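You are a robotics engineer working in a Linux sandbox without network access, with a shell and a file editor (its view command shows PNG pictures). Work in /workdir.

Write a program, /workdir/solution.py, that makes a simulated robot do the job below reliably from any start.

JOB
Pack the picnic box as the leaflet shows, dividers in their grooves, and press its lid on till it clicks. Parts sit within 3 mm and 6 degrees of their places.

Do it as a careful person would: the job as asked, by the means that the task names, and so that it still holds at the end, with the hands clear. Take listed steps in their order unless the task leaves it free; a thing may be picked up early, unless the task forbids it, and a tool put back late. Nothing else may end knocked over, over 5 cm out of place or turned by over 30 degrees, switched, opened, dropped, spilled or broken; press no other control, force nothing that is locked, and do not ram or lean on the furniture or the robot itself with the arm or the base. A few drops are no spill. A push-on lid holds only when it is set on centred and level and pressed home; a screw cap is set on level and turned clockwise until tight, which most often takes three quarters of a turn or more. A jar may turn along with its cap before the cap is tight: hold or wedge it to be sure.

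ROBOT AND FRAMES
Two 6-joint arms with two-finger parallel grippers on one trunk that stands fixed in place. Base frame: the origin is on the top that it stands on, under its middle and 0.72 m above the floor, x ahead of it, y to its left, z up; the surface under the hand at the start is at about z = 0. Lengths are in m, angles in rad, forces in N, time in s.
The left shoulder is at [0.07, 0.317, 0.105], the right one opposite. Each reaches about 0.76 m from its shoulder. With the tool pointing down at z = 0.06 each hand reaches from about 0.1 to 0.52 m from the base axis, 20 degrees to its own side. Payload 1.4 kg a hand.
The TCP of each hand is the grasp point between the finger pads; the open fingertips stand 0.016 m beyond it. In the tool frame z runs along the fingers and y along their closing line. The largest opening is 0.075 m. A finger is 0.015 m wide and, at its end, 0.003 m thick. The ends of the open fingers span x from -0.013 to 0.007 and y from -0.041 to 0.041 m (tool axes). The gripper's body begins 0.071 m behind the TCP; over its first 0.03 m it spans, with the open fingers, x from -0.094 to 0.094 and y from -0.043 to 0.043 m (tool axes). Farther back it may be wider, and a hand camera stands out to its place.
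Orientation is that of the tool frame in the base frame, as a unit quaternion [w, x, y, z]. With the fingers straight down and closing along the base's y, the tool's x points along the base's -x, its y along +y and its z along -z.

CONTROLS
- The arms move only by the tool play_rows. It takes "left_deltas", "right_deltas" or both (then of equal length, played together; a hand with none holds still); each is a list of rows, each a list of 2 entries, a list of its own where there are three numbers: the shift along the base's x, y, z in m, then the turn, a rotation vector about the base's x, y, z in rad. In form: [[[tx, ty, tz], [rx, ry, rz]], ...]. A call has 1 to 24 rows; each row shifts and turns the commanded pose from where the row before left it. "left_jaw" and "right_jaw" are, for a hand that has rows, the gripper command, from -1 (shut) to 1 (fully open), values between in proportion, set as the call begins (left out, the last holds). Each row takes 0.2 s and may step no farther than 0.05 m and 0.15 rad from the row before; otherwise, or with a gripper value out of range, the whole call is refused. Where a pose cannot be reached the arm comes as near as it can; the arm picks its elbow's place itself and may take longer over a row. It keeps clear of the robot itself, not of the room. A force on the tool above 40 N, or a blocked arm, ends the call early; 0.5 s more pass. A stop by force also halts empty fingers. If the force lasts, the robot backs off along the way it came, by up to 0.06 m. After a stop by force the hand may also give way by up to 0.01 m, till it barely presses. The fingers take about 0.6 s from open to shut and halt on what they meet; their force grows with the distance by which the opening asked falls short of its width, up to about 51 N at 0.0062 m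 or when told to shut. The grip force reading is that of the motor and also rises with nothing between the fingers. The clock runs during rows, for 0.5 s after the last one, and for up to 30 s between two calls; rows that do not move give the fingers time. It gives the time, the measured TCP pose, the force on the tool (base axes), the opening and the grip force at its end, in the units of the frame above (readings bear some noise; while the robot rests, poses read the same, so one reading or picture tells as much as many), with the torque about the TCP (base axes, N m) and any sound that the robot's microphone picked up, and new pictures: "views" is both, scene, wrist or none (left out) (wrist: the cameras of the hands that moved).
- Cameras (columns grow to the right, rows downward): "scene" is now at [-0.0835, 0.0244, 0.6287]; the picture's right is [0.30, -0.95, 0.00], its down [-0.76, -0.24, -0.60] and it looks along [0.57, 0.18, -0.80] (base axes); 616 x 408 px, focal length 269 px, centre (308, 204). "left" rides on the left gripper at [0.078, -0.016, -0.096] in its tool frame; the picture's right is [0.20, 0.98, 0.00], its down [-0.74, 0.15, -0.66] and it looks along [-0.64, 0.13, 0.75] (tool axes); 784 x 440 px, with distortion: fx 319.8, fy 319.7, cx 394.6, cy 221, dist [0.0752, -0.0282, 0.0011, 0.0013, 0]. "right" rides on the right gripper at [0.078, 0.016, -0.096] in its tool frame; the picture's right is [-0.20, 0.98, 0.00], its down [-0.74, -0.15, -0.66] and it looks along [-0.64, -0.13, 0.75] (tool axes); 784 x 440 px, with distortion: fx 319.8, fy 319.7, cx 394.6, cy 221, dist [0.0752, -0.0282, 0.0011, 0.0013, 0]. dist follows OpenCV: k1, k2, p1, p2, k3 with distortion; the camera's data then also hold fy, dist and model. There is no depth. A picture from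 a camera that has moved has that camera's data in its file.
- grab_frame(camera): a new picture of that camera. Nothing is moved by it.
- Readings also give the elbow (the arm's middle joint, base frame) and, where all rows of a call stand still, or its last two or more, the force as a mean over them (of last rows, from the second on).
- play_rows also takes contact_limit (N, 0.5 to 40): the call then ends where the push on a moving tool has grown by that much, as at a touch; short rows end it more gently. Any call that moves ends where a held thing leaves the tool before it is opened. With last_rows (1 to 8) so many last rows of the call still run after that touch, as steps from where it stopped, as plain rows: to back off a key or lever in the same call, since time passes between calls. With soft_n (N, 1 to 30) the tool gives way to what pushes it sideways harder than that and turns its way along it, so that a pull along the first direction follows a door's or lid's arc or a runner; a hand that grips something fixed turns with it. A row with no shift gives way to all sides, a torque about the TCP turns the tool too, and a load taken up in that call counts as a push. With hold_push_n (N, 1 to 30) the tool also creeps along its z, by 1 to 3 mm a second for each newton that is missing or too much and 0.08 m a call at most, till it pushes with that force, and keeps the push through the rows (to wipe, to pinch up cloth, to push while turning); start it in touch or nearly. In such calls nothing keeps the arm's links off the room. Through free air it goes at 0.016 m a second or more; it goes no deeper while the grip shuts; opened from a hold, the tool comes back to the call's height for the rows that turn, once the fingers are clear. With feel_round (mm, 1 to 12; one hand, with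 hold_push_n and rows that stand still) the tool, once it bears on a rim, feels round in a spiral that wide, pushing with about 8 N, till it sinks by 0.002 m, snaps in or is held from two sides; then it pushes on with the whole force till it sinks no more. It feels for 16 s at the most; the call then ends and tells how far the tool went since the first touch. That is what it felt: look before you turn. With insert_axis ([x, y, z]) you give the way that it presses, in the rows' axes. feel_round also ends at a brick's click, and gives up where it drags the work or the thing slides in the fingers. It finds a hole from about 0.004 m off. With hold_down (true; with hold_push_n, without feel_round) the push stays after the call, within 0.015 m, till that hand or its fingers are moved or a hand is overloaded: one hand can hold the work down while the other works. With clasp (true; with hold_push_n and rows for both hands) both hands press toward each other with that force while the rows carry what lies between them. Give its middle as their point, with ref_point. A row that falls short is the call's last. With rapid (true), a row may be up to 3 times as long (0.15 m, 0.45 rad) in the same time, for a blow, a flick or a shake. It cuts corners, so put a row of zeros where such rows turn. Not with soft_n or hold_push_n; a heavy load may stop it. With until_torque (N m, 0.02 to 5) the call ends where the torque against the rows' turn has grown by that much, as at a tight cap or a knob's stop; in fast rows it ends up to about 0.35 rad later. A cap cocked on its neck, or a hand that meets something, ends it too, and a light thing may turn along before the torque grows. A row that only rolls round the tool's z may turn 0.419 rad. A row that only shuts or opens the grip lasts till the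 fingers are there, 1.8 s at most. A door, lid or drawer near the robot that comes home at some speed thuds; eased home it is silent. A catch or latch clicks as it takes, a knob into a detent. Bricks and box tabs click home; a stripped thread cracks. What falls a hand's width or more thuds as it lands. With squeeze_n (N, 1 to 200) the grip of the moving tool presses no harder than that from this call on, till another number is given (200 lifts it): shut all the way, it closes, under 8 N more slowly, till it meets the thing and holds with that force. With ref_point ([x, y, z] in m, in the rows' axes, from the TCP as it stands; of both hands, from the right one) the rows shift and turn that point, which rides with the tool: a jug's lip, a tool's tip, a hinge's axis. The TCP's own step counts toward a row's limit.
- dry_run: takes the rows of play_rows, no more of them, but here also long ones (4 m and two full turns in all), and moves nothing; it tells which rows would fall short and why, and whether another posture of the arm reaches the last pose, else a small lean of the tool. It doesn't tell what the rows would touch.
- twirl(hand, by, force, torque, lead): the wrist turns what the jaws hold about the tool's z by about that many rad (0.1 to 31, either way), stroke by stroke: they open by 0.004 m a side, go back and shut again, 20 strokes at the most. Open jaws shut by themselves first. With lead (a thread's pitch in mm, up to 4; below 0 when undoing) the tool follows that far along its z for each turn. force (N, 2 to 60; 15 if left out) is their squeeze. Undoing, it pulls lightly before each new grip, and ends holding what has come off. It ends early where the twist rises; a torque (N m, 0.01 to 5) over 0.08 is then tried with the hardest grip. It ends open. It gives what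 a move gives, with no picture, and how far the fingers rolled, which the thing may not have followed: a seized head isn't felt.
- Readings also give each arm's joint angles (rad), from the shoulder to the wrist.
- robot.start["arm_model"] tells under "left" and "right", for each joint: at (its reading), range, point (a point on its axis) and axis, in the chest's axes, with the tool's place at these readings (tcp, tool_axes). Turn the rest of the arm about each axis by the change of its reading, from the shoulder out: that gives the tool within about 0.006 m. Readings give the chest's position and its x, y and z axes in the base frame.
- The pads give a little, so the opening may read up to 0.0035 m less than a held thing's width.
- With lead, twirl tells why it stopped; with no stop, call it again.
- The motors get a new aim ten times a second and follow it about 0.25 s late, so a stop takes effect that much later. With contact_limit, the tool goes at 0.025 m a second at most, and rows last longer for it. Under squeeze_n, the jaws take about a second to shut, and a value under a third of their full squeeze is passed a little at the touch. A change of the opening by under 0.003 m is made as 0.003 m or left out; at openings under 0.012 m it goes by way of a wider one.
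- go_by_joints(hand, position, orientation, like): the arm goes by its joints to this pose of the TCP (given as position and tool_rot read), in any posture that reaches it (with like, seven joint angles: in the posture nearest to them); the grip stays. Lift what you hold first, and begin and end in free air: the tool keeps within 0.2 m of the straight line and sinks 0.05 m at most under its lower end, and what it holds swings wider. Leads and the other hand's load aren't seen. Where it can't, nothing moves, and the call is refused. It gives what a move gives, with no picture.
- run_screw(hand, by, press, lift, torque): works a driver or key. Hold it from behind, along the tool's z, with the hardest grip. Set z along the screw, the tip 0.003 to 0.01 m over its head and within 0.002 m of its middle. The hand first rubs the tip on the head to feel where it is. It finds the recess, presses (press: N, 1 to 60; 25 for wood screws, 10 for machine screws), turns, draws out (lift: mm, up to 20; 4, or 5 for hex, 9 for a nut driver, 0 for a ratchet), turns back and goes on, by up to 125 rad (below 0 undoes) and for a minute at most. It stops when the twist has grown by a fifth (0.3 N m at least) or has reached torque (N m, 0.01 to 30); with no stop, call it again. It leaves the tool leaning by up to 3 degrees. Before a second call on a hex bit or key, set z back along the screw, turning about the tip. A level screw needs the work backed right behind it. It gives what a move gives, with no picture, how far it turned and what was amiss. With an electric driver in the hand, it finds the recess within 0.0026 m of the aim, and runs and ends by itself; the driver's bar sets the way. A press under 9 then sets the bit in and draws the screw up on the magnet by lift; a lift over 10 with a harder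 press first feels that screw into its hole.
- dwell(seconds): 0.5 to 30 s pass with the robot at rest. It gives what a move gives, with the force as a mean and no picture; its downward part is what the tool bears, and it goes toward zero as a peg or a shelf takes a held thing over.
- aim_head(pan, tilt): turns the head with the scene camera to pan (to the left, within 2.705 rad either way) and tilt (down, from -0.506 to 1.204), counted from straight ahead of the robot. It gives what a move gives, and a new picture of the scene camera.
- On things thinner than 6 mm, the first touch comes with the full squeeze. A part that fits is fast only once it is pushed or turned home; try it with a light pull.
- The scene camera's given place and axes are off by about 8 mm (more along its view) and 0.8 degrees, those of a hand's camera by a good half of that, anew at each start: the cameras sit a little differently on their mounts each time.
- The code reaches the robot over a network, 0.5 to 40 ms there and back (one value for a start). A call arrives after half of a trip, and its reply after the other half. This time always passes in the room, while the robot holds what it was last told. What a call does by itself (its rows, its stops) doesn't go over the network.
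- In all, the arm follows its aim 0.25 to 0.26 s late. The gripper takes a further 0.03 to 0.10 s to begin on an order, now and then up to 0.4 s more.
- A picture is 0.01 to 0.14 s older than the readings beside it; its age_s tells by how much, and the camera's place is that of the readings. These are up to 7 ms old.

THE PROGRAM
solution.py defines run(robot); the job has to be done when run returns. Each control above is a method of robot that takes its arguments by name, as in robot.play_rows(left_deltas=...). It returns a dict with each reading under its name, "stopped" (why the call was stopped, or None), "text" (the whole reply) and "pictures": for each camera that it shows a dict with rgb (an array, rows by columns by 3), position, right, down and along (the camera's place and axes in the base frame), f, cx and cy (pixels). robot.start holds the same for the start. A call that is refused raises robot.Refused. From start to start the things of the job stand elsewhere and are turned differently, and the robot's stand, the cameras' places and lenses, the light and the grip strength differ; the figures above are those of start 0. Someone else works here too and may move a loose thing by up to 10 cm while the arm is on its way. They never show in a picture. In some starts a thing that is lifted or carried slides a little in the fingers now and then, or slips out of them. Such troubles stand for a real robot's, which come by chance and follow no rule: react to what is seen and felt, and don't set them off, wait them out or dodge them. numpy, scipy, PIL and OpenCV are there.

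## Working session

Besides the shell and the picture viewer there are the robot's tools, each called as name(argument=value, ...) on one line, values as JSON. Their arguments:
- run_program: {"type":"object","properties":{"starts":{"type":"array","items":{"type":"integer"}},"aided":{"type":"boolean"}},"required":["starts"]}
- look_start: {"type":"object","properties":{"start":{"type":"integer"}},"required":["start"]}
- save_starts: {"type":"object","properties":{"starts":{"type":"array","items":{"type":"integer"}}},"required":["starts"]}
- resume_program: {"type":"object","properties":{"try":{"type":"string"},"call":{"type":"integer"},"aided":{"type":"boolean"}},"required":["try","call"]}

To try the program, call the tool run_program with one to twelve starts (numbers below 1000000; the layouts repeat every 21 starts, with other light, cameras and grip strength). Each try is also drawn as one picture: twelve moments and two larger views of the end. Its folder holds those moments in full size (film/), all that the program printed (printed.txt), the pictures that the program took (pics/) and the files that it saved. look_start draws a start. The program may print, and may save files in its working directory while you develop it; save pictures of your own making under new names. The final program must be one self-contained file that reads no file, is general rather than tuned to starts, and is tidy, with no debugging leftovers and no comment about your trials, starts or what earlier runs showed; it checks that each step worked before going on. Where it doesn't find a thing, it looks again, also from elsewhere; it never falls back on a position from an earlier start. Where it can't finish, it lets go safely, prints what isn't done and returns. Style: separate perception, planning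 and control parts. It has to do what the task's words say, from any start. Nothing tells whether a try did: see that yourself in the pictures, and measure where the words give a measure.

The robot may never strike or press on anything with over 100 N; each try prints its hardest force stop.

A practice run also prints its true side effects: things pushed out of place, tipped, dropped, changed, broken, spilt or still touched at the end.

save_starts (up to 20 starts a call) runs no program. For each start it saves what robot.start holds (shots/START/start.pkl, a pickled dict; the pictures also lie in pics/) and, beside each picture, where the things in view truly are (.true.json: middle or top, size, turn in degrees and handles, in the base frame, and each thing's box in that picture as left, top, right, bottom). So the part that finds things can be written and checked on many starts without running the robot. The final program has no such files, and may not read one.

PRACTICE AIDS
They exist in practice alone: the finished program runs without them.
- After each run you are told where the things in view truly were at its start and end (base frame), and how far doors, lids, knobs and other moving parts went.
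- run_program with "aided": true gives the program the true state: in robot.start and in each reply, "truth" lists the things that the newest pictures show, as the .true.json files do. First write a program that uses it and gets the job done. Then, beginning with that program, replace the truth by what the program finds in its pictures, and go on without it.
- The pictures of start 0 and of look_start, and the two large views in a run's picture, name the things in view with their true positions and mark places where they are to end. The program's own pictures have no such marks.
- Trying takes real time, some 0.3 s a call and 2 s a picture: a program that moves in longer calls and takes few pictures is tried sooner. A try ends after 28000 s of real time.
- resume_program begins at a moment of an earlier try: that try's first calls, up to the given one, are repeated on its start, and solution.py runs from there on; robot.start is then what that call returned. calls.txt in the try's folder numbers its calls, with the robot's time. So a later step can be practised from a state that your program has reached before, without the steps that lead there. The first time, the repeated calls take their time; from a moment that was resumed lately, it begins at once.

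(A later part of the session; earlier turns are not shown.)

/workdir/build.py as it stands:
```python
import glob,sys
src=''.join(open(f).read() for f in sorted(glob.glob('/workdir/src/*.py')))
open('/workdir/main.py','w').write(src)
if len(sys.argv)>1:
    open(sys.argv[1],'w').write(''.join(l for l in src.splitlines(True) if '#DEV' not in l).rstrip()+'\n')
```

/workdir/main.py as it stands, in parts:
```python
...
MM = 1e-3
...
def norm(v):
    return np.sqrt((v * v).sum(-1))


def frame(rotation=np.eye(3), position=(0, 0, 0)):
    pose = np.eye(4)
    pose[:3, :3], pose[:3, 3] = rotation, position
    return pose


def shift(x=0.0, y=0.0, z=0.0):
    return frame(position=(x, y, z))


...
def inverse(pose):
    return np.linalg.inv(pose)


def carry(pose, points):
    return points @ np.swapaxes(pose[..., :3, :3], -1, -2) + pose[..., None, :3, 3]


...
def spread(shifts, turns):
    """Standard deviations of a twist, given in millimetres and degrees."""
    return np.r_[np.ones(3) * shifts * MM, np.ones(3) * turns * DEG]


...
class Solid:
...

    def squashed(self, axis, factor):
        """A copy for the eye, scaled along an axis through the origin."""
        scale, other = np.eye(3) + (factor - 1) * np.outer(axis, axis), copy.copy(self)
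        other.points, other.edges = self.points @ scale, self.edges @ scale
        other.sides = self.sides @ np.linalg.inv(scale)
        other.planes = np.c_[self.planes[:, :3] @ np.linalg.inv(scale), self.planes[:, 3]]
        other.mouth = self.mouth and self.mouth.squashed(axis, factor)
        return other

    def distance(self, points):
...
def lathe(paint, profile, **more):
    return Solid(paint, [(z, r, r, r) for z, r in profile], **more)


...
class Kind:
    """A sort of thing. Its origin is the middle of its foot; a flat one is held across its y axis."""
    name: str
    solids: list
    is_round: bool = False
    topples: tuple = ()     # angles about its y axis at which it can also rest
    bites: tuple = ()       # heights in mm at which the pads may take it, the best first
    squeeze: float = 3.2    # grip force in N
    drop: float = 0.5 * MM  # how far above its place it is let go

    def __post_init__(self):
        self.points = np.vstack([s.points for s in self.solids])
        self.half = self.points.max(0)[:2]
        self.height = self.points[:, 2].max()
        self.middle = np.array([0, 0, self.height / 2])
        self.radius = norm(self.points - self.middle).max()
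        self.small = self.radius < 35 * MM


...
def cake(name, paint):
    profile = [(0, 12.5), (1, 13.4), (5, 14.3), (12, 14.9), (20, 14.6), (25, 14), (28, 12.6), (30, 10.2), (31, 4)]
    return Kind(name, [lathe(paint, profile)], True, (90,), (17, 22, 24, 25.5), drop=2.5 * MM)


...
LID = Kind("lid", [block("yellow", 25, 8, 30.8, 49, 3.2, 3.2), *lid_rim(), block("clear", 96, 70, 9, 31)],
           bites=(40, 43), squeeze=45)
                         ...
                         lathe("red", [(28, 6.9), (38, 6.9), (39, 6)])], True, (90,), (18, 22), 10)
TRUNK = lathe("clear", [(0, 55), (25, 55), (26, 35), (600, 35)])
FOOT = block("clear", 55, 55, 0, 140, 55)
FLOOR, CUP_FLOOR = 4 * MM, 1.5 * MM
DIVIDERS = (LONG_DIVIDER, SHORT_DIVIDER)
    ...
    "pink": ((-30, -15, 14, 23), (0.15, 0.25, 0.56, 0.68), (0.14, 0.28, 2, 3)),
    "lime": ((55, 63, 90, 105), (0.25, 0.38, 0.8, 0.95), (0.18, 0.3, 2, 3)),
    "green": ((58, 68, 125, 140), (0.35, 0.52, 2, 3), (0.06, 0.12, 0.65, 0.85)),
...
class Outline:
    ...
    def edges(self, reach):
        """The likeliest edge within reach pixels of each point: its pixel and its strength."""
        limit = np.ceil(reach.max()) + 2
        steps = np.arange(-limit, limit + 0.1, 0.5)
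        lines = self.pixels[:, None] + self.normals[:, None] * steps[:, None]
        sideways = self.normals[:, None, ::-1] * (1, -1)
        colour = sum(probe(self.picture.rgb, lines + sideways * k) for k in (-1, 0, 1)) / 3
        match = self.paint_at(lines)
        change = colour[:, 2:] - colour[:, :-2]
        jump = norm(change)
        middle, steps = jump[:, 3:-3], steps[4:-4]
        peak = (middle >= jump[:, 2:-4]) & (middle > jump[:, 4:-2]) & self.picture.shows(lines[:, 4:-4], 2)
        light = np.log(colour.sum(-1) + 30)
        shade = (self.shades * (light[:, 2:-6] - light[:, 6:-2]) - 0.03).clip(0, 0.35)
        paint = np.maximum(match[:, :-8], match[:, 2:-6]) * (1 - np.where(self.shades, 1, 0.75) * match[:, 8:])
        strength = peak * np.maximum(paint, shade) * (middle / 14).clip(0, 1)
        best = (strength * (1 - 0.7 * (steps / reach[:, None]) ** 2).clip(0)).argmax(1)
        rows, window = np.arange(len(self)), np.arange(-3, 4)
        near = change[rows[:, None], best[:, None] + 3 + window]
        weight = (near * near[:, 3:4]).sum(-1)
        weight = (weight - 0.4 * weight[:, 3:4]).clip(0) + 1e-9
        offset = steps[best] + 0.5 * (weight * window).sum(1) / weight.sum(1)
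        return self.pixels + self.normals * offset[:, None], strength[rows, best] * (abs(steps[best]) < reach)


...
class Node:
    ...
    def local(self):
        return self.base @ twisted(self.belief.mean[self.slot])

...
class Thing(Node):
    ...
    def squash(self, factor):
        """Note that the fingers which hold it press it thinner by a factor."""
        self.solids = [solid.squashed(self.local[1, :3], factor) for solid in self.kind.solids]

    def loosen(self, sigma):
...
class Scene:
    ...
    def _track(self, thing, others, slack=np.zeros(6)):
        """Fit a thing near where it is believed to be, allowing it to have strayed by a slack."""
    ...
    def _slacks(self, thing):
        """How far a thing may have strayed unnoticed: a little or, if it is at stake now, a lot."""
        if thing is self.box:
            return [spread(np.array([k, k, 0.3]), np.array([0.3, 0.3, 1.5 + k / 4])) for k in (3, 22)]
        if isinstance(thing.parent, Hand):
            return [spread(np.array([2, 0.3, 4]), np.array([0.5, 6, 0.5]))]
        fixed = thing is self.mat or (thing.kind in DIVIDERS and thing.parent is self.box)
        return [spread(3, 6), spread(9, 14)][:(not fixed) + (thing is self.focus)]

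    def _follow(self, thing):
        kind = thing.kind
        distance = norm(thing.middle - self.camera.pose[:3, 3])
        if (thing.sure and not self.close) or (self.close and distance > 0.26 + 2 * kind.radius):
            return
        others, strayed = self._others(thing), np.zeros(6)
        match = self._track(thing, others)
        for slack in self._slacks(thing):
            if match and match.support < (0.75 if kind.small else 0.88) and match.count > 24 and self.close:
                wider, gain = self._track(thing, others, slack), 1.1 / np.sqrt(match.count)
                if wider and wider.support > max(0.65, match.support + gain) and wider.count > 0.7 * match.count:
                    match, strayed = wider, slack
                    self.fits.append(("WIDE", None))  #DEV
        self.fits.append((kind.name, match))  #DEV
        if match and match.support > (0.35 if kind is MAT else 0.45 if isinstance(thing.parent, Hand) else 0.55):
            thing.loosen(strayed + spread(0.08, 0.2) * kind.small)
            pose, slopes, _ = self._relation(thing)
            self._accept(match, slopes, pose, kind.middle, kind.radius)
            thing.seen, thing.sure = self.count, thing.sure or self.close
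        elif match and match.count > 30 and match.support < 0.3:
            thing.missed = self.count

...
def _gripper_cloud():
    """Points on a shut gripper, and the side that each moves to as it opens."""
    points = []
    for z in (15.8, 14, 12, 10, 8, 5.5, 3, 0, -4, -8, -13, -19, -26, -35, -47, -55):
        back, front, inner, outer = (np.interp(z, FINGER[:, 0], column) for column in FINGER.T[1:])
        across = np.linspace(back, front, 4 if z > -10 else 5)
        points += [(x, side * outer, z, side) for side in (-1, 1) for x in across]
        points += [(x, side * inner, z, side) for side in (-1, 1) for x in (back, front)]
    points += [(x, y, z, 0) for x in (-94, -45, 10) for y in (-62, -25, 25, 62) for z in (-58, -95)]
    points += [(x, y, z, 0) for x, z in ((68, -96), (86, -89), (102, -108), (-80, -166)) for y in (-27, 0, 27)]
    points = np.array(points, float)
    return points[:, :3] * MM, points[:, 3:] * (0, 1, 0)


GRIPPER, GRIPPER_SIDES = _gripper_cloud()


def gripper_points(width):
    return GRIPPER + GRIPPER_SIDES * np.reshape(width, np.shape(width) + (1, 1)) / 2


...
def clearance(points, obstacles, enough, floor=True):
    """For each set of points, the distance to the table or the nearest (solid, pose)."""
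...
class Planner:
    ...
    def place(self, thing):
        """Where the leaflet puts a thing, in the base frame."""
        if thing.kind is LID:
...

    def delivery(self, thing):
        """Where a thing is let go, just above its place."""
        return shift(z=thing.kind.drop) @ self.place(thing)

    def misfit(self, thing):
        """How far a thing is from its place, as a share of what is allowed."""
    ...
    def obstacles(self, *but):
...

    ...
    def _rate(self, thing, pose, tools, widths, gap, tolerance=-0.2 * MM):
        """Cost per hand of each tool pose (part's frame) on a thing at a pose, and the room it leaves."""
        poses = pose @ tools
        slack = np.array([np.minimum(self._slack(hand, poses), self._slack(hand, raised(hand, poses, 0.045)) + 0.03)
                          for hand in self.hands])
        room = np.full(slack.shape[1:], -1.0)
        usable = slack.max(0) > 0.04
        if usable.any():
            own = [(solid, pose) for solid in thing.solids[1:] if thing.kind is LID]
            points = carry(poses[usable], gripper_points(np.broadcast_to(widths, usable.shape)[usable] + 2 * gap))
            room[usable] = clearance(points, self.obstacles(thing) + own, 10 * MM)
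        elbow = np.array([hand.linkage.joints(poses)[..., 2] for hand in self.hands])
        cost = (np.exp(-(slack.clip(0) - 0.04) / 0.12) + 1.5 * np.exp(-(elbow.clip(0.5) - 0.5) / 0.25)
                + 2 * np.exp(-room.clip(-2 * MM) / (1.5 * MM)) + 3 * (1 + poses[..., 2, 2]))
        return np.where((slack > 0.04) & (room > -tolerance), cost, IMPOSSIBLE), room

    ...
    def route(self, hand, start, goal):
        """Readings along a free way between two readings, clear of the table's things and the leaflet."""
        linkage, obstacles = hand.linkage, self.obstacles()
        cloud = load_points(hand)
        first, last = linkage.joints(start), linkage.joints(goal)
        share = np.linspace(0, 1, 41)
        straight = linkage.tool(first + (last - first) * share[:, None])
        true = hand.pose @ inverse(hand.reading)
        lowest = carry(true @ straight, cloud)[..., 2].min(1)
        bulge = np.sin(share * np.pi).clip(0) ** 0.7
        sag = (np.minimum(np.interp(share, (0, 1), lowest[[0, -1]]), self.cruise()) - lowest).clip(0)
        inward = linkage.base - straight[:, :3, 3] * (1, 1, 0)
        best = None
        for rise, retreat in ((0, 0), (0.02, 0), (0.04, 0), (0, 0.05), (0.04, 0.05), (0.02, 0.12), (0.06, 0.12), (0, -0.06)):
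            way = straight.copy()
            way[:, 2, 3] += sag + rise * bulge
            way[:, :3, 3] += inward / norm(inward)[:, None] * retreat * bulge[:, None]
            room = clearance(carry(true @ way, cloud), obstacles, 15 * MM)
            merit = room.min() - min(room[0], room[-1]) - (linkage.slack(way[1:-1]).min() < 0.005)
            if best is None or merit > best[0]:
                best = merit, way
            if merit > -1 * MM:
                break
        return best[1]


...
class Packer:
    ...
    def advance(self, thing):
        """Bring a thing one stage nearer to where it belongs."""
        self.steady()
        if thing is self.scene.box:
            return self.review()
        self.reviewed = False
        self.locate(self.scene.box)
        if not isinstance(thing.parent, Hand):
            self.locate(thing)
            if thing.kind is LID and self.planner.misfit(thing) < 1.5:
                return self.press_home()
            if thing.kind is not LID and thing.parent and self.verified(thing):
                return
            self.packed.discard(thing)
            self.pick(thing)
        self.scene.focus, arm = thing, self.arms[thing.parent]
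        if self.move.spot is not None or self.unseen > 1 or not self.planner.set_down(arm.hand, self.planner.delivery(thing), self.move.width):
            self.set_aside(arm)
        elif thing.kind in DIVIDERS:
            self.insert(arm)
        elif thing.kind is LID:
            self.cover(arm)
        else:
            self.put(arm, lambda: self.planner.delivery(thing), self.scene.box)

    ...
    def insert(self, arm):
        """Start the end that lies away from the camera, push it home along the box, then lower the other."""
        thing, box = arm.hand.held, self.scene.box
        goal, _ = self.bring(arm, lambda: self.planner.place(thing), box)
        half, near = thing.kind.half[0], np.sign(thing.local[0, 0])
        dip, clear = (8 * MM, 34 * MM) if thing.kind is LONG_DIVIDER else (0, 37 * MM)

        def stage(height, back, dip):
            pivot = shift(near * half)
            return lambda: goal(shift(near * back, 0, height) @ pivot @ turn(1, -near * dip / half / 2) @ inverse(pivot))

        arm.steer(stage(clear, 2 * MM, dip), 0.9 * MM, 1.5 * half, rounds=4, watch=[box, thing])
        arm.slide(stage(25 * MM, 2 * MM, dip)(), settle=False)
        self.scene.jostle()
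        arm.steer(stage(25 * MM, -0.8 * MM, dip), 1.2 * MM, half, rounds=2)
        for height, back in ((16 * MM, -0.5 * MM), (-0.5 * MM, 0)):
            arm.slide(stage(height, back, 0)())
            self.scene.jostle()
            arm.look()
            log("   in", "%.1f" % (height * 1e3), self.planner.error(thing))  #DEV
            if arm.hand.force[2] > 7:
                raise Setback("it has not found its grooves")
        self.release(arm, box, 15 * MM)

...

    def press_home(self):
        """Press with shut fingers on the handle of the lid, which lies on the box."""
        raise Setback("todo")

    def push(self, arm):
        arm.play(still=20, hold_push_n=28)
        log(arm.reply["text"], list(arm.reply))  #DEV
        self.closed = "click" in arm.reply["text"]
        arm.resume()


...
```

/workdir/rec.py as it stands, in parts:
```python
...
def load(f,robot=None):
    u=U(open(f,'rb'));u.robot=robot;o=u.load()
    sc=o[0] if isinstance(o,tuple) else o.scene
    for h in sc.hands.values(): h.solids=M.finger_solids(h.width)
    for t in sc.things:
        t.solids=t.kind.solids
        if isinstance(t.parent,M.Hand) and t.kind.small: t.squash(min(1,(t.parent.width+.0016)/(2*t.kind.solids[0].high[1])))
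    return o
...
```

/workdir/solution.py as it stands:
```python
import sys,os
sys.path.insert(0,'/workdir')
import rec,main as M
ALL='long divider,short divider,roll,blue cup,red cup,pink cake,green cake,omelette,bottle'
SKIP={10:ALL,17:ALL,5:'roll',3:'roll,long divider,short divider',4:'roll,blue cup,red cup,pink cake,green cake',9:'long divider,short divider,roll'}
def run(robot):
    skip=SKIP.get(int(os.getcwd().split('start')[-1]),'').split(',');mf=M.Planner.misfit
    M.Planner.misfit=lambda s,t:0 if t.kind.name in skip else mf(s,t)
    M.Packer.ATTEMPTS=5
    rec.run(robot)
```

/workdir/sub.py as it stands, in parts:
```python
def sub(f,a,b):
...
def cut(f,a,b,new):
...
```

View /workdir/v/a.png

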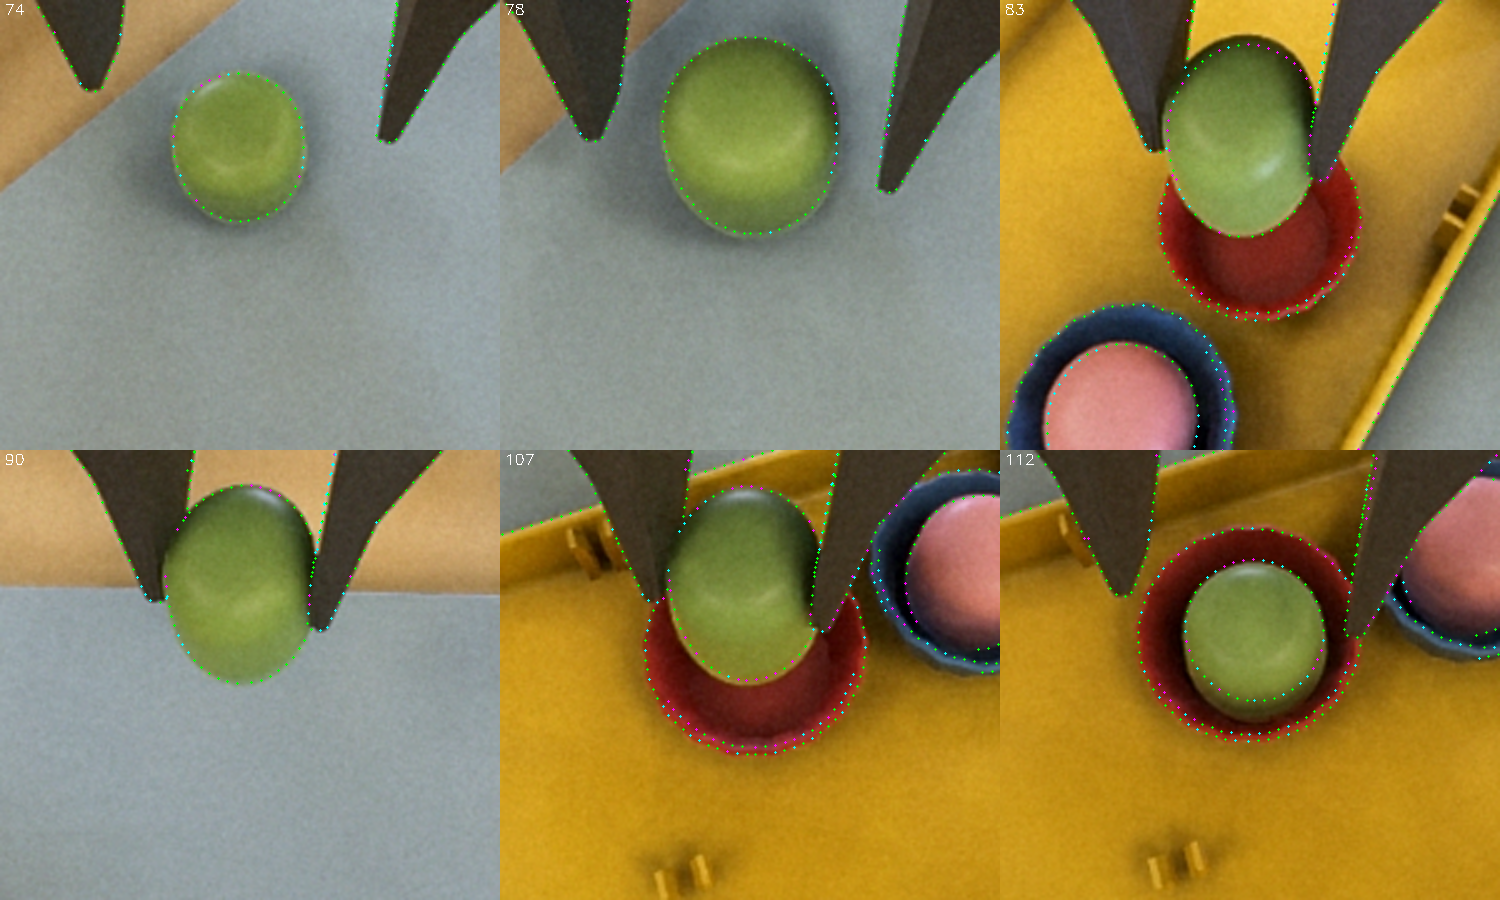

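```bash
cd /workdir; cat sub.py; cat > e.py <<'E'
from sub import *
sub('b','FLOOR, CUP_FLOOR = 4 * MM, 1.5 * MM','FLOOR, CUP_FLOOR = 4 * MM, 4 * MM')
sub('b','(17, 22, 24, 25.5), drop=2.5 * MM)','(17, 22, 24, 25.5))')
sub('b','''    drop: float = 0.5 * MM  # how far above its place it is let go
''','')
sub('e','''        return shift(z=thing.kind.drop) @ self.place(thing)''','''        return shift(z=0.5 * MM) @ self.place(thing)''')
sub('b','TRUNK = lathe("clear", [(0, 55), (25, 55), (26, 35), (600, 35)])','TRUNK = lathe("clear", [(0, 55), (600, 55)])')
sub('b','''    def squashed(self, axis, factor):
        """A copy for the eye, scaled along an axis through the origin."""
        scale, other = np.eye(3) + (factor - 1) * np.outer(axis, axis), copy.copy(self)
        other.points, other.edges = self.points @ scale, self.edges @ scale
        other.sides = self.sides @ np.linalg.inv(scale)
        other.planes = np.c_[self.planes[:, :3] @ np.linalg.inv(scale), self.planes[:, 3]]
        other.mouth = self.mouth and self.mouth.squashed(axis, factor)
        return other
''','''    def warped(self, warp):
        """A copy for the eye, deformed by an affine map."""
        other, back = copy.copy(self), inverse(warp)
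        other.points, other.edges = carry(warp, self.points), carry(warp, self.edges)
        other.sides, other.planes = self.sides @ back[:3, :3], self.planes @ back
        other.mouth = self.mouth and self.mouth.warped(warp)
        return other
''')
sub('d','''        """Note that the fingers which hold it press it thinner by a factor."""
        self.solids = [solid.squashed(self.local[1, :3], factor) for solid in self.kind.solids]
''','''        """Note that the fingers which hold it press it thinner by a factor, so that it bulges."""
        axis, bulge = self.local[1, :3], factor ** -0.25
        warp = frame(bulge * np.eye(3) + (factor - bulge) * np.outer(axis, axis), self.kind.middle)
        self.solids = [solid.warped(warp @ shift(*-self.kind.middle)) for solid in self.kind.solids]
''')
sub('b','''(0.25, 0.38, 0.8, 0.95), (0.18, 0.3, 2, 3)),''','''(0.25, 0.38, 0.8, 0.95), (0.1, 0.2, 2, 3)),''')
sub('c','''        strength = peak * np.maximum(paint, shade) * (middle / 14).clip(0, 1)
''','''        unpainted = 0.18 * (reach[:, None] < 5)
        strength = peak * np.maximum(np.maximum(paint, shade), unpainted) * (middle / 14).clip(0, 1)
''')
sub('d','''        fixed = thing is self.mat or (thing.kind in DIVIDERS and thing.parent is self.box)
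        return [spread(3, 6), spread(9, 14)][:(not fixed) + (thing is self.focus)]
''','''        fixed = thing is self.mat or (thing.kind in DIVIDERS and thing.parent is self.box)
        level = np.array([1, 1, 0.05, 0.03, 0.03, 1]) if thing.kind in DIVIDERS and not fixed else 1
        return [level * spread(3, 6), level * spread(9, 14)][:(not fixed) + (thing is self.focus)]
''')
sub('d','''        for slack in self._slacks(thing):
            if match and match.support < (0.75 if kind.small else 0.88) and match.count > 24 and self.close:
                wider, gain = self._track(thing, others, slack), 1.1 / np.sqrt(match.count)
''','''        steady = isinstance(thing.parent, Hand) or (thing.parent is self.box and thing is not self.focus)
        for slack in self._slacks(thing):
            if match and match.support < (0.6 if steady else 0.75 if kind.small else 0.88) and match.count > 24 and self.close:
                wider, gain = self._track(thing, others, slack), (2 if steady else 1.1) / np.sqrt(match.count)
''')
sub('d','''        elif match and match.count > 30 and match.support < 0.3:''','''        elif match and match.count > (45 if steady else 30) and match.support < 0.3:''')
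# planner
sub('e','''    points += [(x, y, z, 0) for x, z in ((68, -96), (86, -89), (102, -108), (-80, -166)) for y in (-27, 0, 27)]
''','''    points += [(x, y, z, 0) for x, z in ((35, -125), (68, -96), (86, -89), (102, -108), (-80, -166)) for y in (-27, 0, 27)]
''')
sub('e','''GRIPPER, GRIPPER_SIDES = _gripper_cloud()
''','''GRIPPER, GRIPPER_SIDES = _gripper_cloud()
PADS = (abs(GRIPPER[:, 1]) < 1 * MM) & (GRIPPER[:, 2] > -15 * MM)
''')
sub('e','''            points = carry(poses[usable], gripper_points(np.broadcast_to(widths, usable.shape)[usable] + 2 * gap))
            room[usable] = clearance(points, self.obstacles(thing) + own, 10 * MM)
''','''            widths = np.broadcast_to(widths, usable.shape)[usable]
            shut = gripper_points(np.maximum(widths - 5 * MM, 0.75 * widths))[:, PADS]
            points = carry(poses[usable], np.hstack([gripper_points(widths + 2 * gap), shut]))
            room[usable] = clearance(points, self.obstacles(thing) + own, 10 * MM)
''')
sub('e','''        inward = linkage.base - straight[:, :3, 3] * (1, 1, 0)
        best = None
        for rise, retreat in ((0, 0), (0.02, 0), (0.04, 0), (0, 0.05), (0.04, 0.05), (0.02, 0.12), (0.06, 0.12), (0, -0.06)):
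            way = straight.copy()
            way[:, 2, 3] += sag + rise * bulge
            way[:, :3, 3] += inward / norm(inward)[:, None] * retreat * bulge[:, None]
''','''        detours = np.array(list(itertools.product(*[(0, -0.05, 0.05, -0.12, 0.12)] * 2, (0, 0.02, 0.05))))
        best = None
        for detour in detours[norm(detours).argsort(kind="stable")]:
            way = straight.copy()
            way[:, :3, 3] += np.outer(sag, (0, 0, 1)) + np.outer(bulge, detour)
''')
sub('f','''            if arm.hand.force[2] > 7:
''','''            if arm.hand.force[2] > 7 and (inverse(self.planner.place(thing)) @ thing.pose)[2, 3] > 9 * MM:
''')
sub('f','(-0.5 * MM, 0)):','(-1 * MM, 0)):')
sub('f','''            if thing.kind is LID and self.planner.misfit(thing) < 1.5:
                return self.press_home()
''','')
cut('f','    def press_home(self):','    def push(self, arm):','')
E
python3 e.py; python3 build.py; sed -i 's/0016)\/(2/0016)\/(2/' rec.py; cat t_plan.py | head -50
```

```text
def sub(f,a,b):
    import glob
    f=glob.glob('/workdir/src/'+f+'*')[0];s=open(f).read();assert s.count(a)==1,(f,s.count(a),a);open(f,'w').write(s.replace(a,b))
def cut(f,a,b,new):
    import glob
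    f=glob.glob('/workdir/src/'+f+'*')[0];s=open(f).read();assert s.count(a)==1,(f,s.count(a),a);i=s.index(a);j=s.index(b,i+1) if b else len(s);open(f,'w').write(s[:i]+new+s[j:])
from main import *
import pickle,glob,time,json,sys
np.set_printoptions(linewidth=200,suppress=True,precision=2)
NAME={'roll':'seaweed rice roll','blue cup':'fluted cup','red cup':'fluted cup','pink cake':'rice cake','green cake':'rice cake','omelette':'omelette slice','bottle':'sauce bottle','lid':'snap lid'}
def world(n):
    st=pickle.load(open(f'shots/{n}/start.pkl','rb'));sc=Scene(st);tr=[]
    for m in range(n,70,21):
        for f in glob.glob(f'shots/{m}/pics/*.true.json'):
            for t in json.load(open(f))['things']:
                if 'size' in t and not any(t['name']==x['name'] and norm(np.array(t['centre'])-x['centre'])<.01 for x in tr): tr.append(t)
    straight=st['left_position'][0]>.3;M=shift(.35,-.03)@turn(2,-90*DEG) if straight else shift(.438,.297)@turn(2,-135*DEG);s=spread(1,1)
    sc.mat.put(M,s);sc.box.put(M@shift(.072,.01,.006),s);sc.rack.put(M@shift(.295,.075,.006),s);sc.leaflet.put(M@shift(y=.18)@turn(0,-30*DEG),s);sc.cloth.put(M@shift(-.54,-.08),s)
    for t in sc.parts+[sc.lid]:
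        c=[x for x in tr if x['name']==NAME.get(t.kind.name,t.kind.name)]
        if c: x=c[0];tr.remove(x);t.put(shift(*x['centre'])@turn(2,x['yaw']*DEG)@turn(1,90*DEG*(x['tilt']>60))@shift(*-t.kind.middle),s)
    return sc
for n in [int(a) for a in sys.argv[1:]] or range(21):
    sc=world(n);pl=Planner(sc);o='';t0=time.time()
    for t in sc.parts+[sc.lid]:
        o+=' '+''.join(w[0] for w in t.kind.name.split()).upper()+':'
        for k in range(4):
            if not t.known: o+='?';break
            mv=pl.choose(t)
            if mv is None: o+='NONE(%.2f)'%norm(t.middle-mv0) if 0 else 'NONE';break
            z=mv.tool[:3,2];p=np.degrees(np.arctan2(-mv.tool[2,0]*-1,-mv.tool[2,2]))
            o+=f'{mv.hand.name[0]}{p:.0f}/{mv.cost[0]:.1f}'
            t.put(mv.hand.pose@inverse(mv.tool),spread(1,1),mv.hand);mv.hand.width=mv.width;mv.hand.held=t
            tg=pl.place(t) if mv.spot is None else mv.spot;r=pl.set_down(mv.hand,tg,mv.width);mv.hand.held=None
            if r is None: o+='NOSET';break
            r=tg@r[0],r[1]
            if mv.spot is None:
                if len(sys.argv)>1: P=inverse(sc.box.pose)@r[0]@mv.tool;o+=f'[fin{heading(P)/DEG%360-180:.0f} tip{(P@shift(z=.0158))[2,3]*1e3:.0f} room{r[1]*1e3:.1f}]'
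                break
            t.put(r[0],spread(1,1));o+='>'
        t.put(pl.place(t),spread(1,1),sc.box)
    print(n,f'{time.time()-t0:.0f}s',o,flush=True)
```

```bash
cd /workdir; time python3 t_plan.py 2>&1 | cut -c1-260
```

```text
0 5s  LD:l0/0.2 SD:l0/0.2 R:l-40/2.2 R:l-40/3.3 R:l-30/2.8 R:l0/1.2 BC:l-10/0.2 RC:l0/0.1 PC:l0/1.2 GC:l0/1.2 O:l-20/0.8 O:r44/6.0>l15/0.5 B:l-10/0.3 L:l-63/6.6>l-20/1.0
1 4s  LD:l0/0.2 SD:l0/0.2 R:l-40/2.4 R:l-40/3.7 R:l0/1.2 R:l0/1.2 BC:l-10/0.2 RC:l0/0.1 PC:l0/1.2 GC:? O:l-20/0.8 O:r-40/1.8 B:l-10/0.4 L:l-47/4.7>l-20/1.0
2 4s  LD:l0/0.2 SD:l0/0.2 R:l-30/1.2 R:l-40/3.5 R:l-20/2.0 R:l0/1.3 BC:l-10/0.2 RC:l0/0.1 PC:l15/1.4 GC:l15/1.2 O:l-20/0.8 O:l-10/0.5 B:l-10/0.3 L:l-47/4.7>l-20/1.0
3 6s  LD:l0/0.2 SD:l0/0.2 R:l-54/4.8>l-10/0.4 R:l-40/3.3 R:l0/1.2 R:l0/1.2 BC:l-10/0.2 RC:l0/0.1 PC:l0/1.2 GC:l0/1.2 O:l15/0.9 O:l70/7.9>l-54/3.5>l-10/0.5 B:l-10/0.4 L:l-47/5.0>l-20/1.0
4 7s  LD:l0/0.2 SD:l0/0.2 R:l-30/1.1 R:l-54/5.1>l0/1.3 R:l-30/2.7 R:l0/1.2 BC:l-10/0.2 RC:l0/0.1 PC:l0/1.3 GC:l0/1.2 O:l15/0.8 O:l15/0.7 B:l90/6.5>l-53/3.2>l-10/0.3 L:l-63/6.9>l-20/1.0
5 4s  LD:r0/0.3 SD:r0/0.2 R:l-20/0.8 R:r-30/2.7 R:r-30/2.8 R:r0/1.3 BC:r0/0.3 RC:r0/0.1 PC:r0/1.3 GC:r0/1.2 O:r-20/0.8 O:r-10/0.5 B:r-10/0.5 L:l0/2.4>r-20/1.0
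6 5s  LD:l0/0.2 SD:l0/0.2 R:l-30/1.5 R:l-53/5.4>l0/1.3 R:l-30/2.7 R:l0/1.3 BC:l-10/0.2 RC:l0/0.1 PC:l15/1.2 GC:l15/1.2 O:l15/0.7 O:l0/0.6 B:l-10/0.3 L:l-47/4.7>l-20/1.0
7 4s  LD:l0/0.2 SD:l0/0.2 R:l-30/1.3 R:l-47/4.7>l0/1.3 R:l-20/2.0 R:l0/1.7 BC:l-10/0.2 RC:l0/0.1 PC:l15/1.2 GC:l0/1.2 O:l-20/0.8 O:l-10/0.7 B:l-10/0.3 L:l-63/6.6>l-20/1.0
8 9s  LD:l0/0.2 SD:l0/0.2 R:l-54/4.6>l-10/0.4 R:l-54/5.1>l0/1.3 R:l-20/2.0 R:l0/1.3 BC:l-10/0.2 RC:l0/0.1 PC:l0/1.2 GC:? O:l15/1.0 O:l-10/0.6 B:l-10/0.3 L:l-59/6.0>l-20/1.0
9 10s  LD:l0/0.2 SD:l0/0.2 R:l-47/3.8>l-10/0.4 R:l-30/3.1 R:l0/1.2 R:l-20/1.8 BC:l-10/0.2 RC:l0/0.1 PC:r-54/4.3>l15/1.2 GC:l0/1.2 O:l15/0.5 O:l-10/0.8 B:l-57/5.1>l-10/0.3 L:l-59/6.0>l-20/1.0
10 6s  LD:r0/0.3 SD:r0/0.2 R:l-20/0.8 R:l0/2.5>r0/1.4 R:r-30/2.7 R:r-20/1.8 BC:r0/0.3 RC:r0/0.1 PC:r0/1.3 GC:r15/1.2 O:r15/0.6 O:r15/0.5 B:r-10/0.3 L:l0/2.4>r-20/1.0
11 6s  LD:l0/0.2 SD:l0/0.2 R:l-54/4.6>l-10/0.4 R:l-40/3.4 R:l-30/2.8 R:l0/1.2 BC:l-10/0.2 RC:l0/0.1 PC:l15/1.4 GC:l0/1.2 O:l15/0.5 O:l-10/0.5 B:l-10/0.3 L:l-59/5.8>l-20/1.0
12 6s  LD:l0/0.2 SD:l0/0.2 R:l-54/5.0>l-10/0.4 R:l-40/3.5 R:l-20/2.0 R:l0/1.3 BC:l-10/0.2 RC:l0/0.1 PC:l0/1.3 GC:l15/1.2 O:l15/0.6 O:l-10/0.5 B:l-10/0.4 L:l-59/6.4>l-20/1.0
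13 5s  LD:l0/0.2 SD:l0/0.2 R:l-30/1.2 R:l-30/2.8 R:l-30/2.7 R:l0/1.2 BC:l-10/0.4 RC:l0/0.1 PC:l15/1.2 GC:l-53/4.7>l15/1.2 O:l0/0.9 O:l-20/0.6 B:l-10/0.3 L:l-47/4.7>l-20/1.0
14 5s  LD:l0/0.2 SD:l0/0.2 R:l-54/4.4>l-10/0.4 R:l-30/2.7 R:l0/1.3 R:? BC:l-10/0.2 RC:l0/0.1 PC:l0/1.3 GC:l0/1.2 O:l-10/1.2 O:l-10/0.5 B:l-10/0.3 L:l-47/4.7>l-20/1.0
15 6s  LD:l0/0.2 SD:l0/0.2 R:NONE R:l-30/2.9 R:l-30/2.7 R:l0/1.3 BC:l-10/0.2 RC:l0/0.2 PC:l15/1.2 GC:l15/1.5 O:l15/0.6 O:l-10/0.5 B:l-10/0.4 L:l-47/4.7>l-20/1.0
16 6s  LD:l0/0.2 SD:l0/0.2 R:l-30/1.2 R:l-54/5.7>l0/1.3 R:l-30/2.7 R:l0/1.4 BC:l-10/0.2 RC:l0/0.1 PC:l15/1.2 GC:l0/1.2 O:r-54/3.7>l15/0.7 O:l-10/0.5 B:l-10/0.3 L:l-54/5.9>l-20/1.0
17 4s  LD:r0/0.3 SD:r0/0.2 R:l-20/0.8 R:r-20/2.5 R:r-20/1.8 R:? BC:r0/0.3 RC:r0/0.1 PC:r15/1.4 GC:r15/1.2 O:r15/0.5 O:r-10/0.5 B:r-10/0.3 L:l0/2.4>r-20/1.0
18 7s  LD:l0/0.2 SD:l0/0.2 R:l-57/7.6>l-10/0.4 R:l-30/3.0 R:l-30/2.8 R:l0/1.3 BC:l-10/0.2 RC:l0/0.1 PC:l0/1.3 GC:l0/1.2 O:r-30/3.0>l15/0.5 O:l-10/0.5 B:l-10/0.3 L:l-47/4.7>l-20/1.0
19 8s  LD:l0/0.2 SD:l0/0.2 R:l-57/5.8>l-10/0.4 R:l-20/2.4 R:l-30/2.7 R:l0/1.2 BC:l-10/0.2 RC:l36/2.7>l0/0.1 PC:l15/1.2 GC:l15/1.4 O:l-20/0.8 O:l-10/0.5 B:l-10/0.3 L:l-63/9.5>l-20/1.1
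20 5s  LD:l0/0.2 SD:l0/0.2 R:NONE R:l-30/2.8 R:l-20/2.1 R:l0/1.2 BC:l-10/0.2 RC:l0/0.1 PC:l0/1.3 GC:l0/1.2 O:l-30/0.9 O:l-10/0.6 B:l-10/0.3 L:l-47/4.7>l-20/1.0
real	2m0.876s
user	2m20.671s
sys	0m2.614s
```

```bash
cd /workdir; cat sol_rec.py; cp sol_rec.py solution.py; df -h /workdir | tail -1; du -sh runs
```

```text
import sys; sys.path.insert(0,'/workdir')
import rec
def run(robot): rec.run(robot)
/dev/vda        252G  3.1G   79G   4% /
1.4G	runs
```

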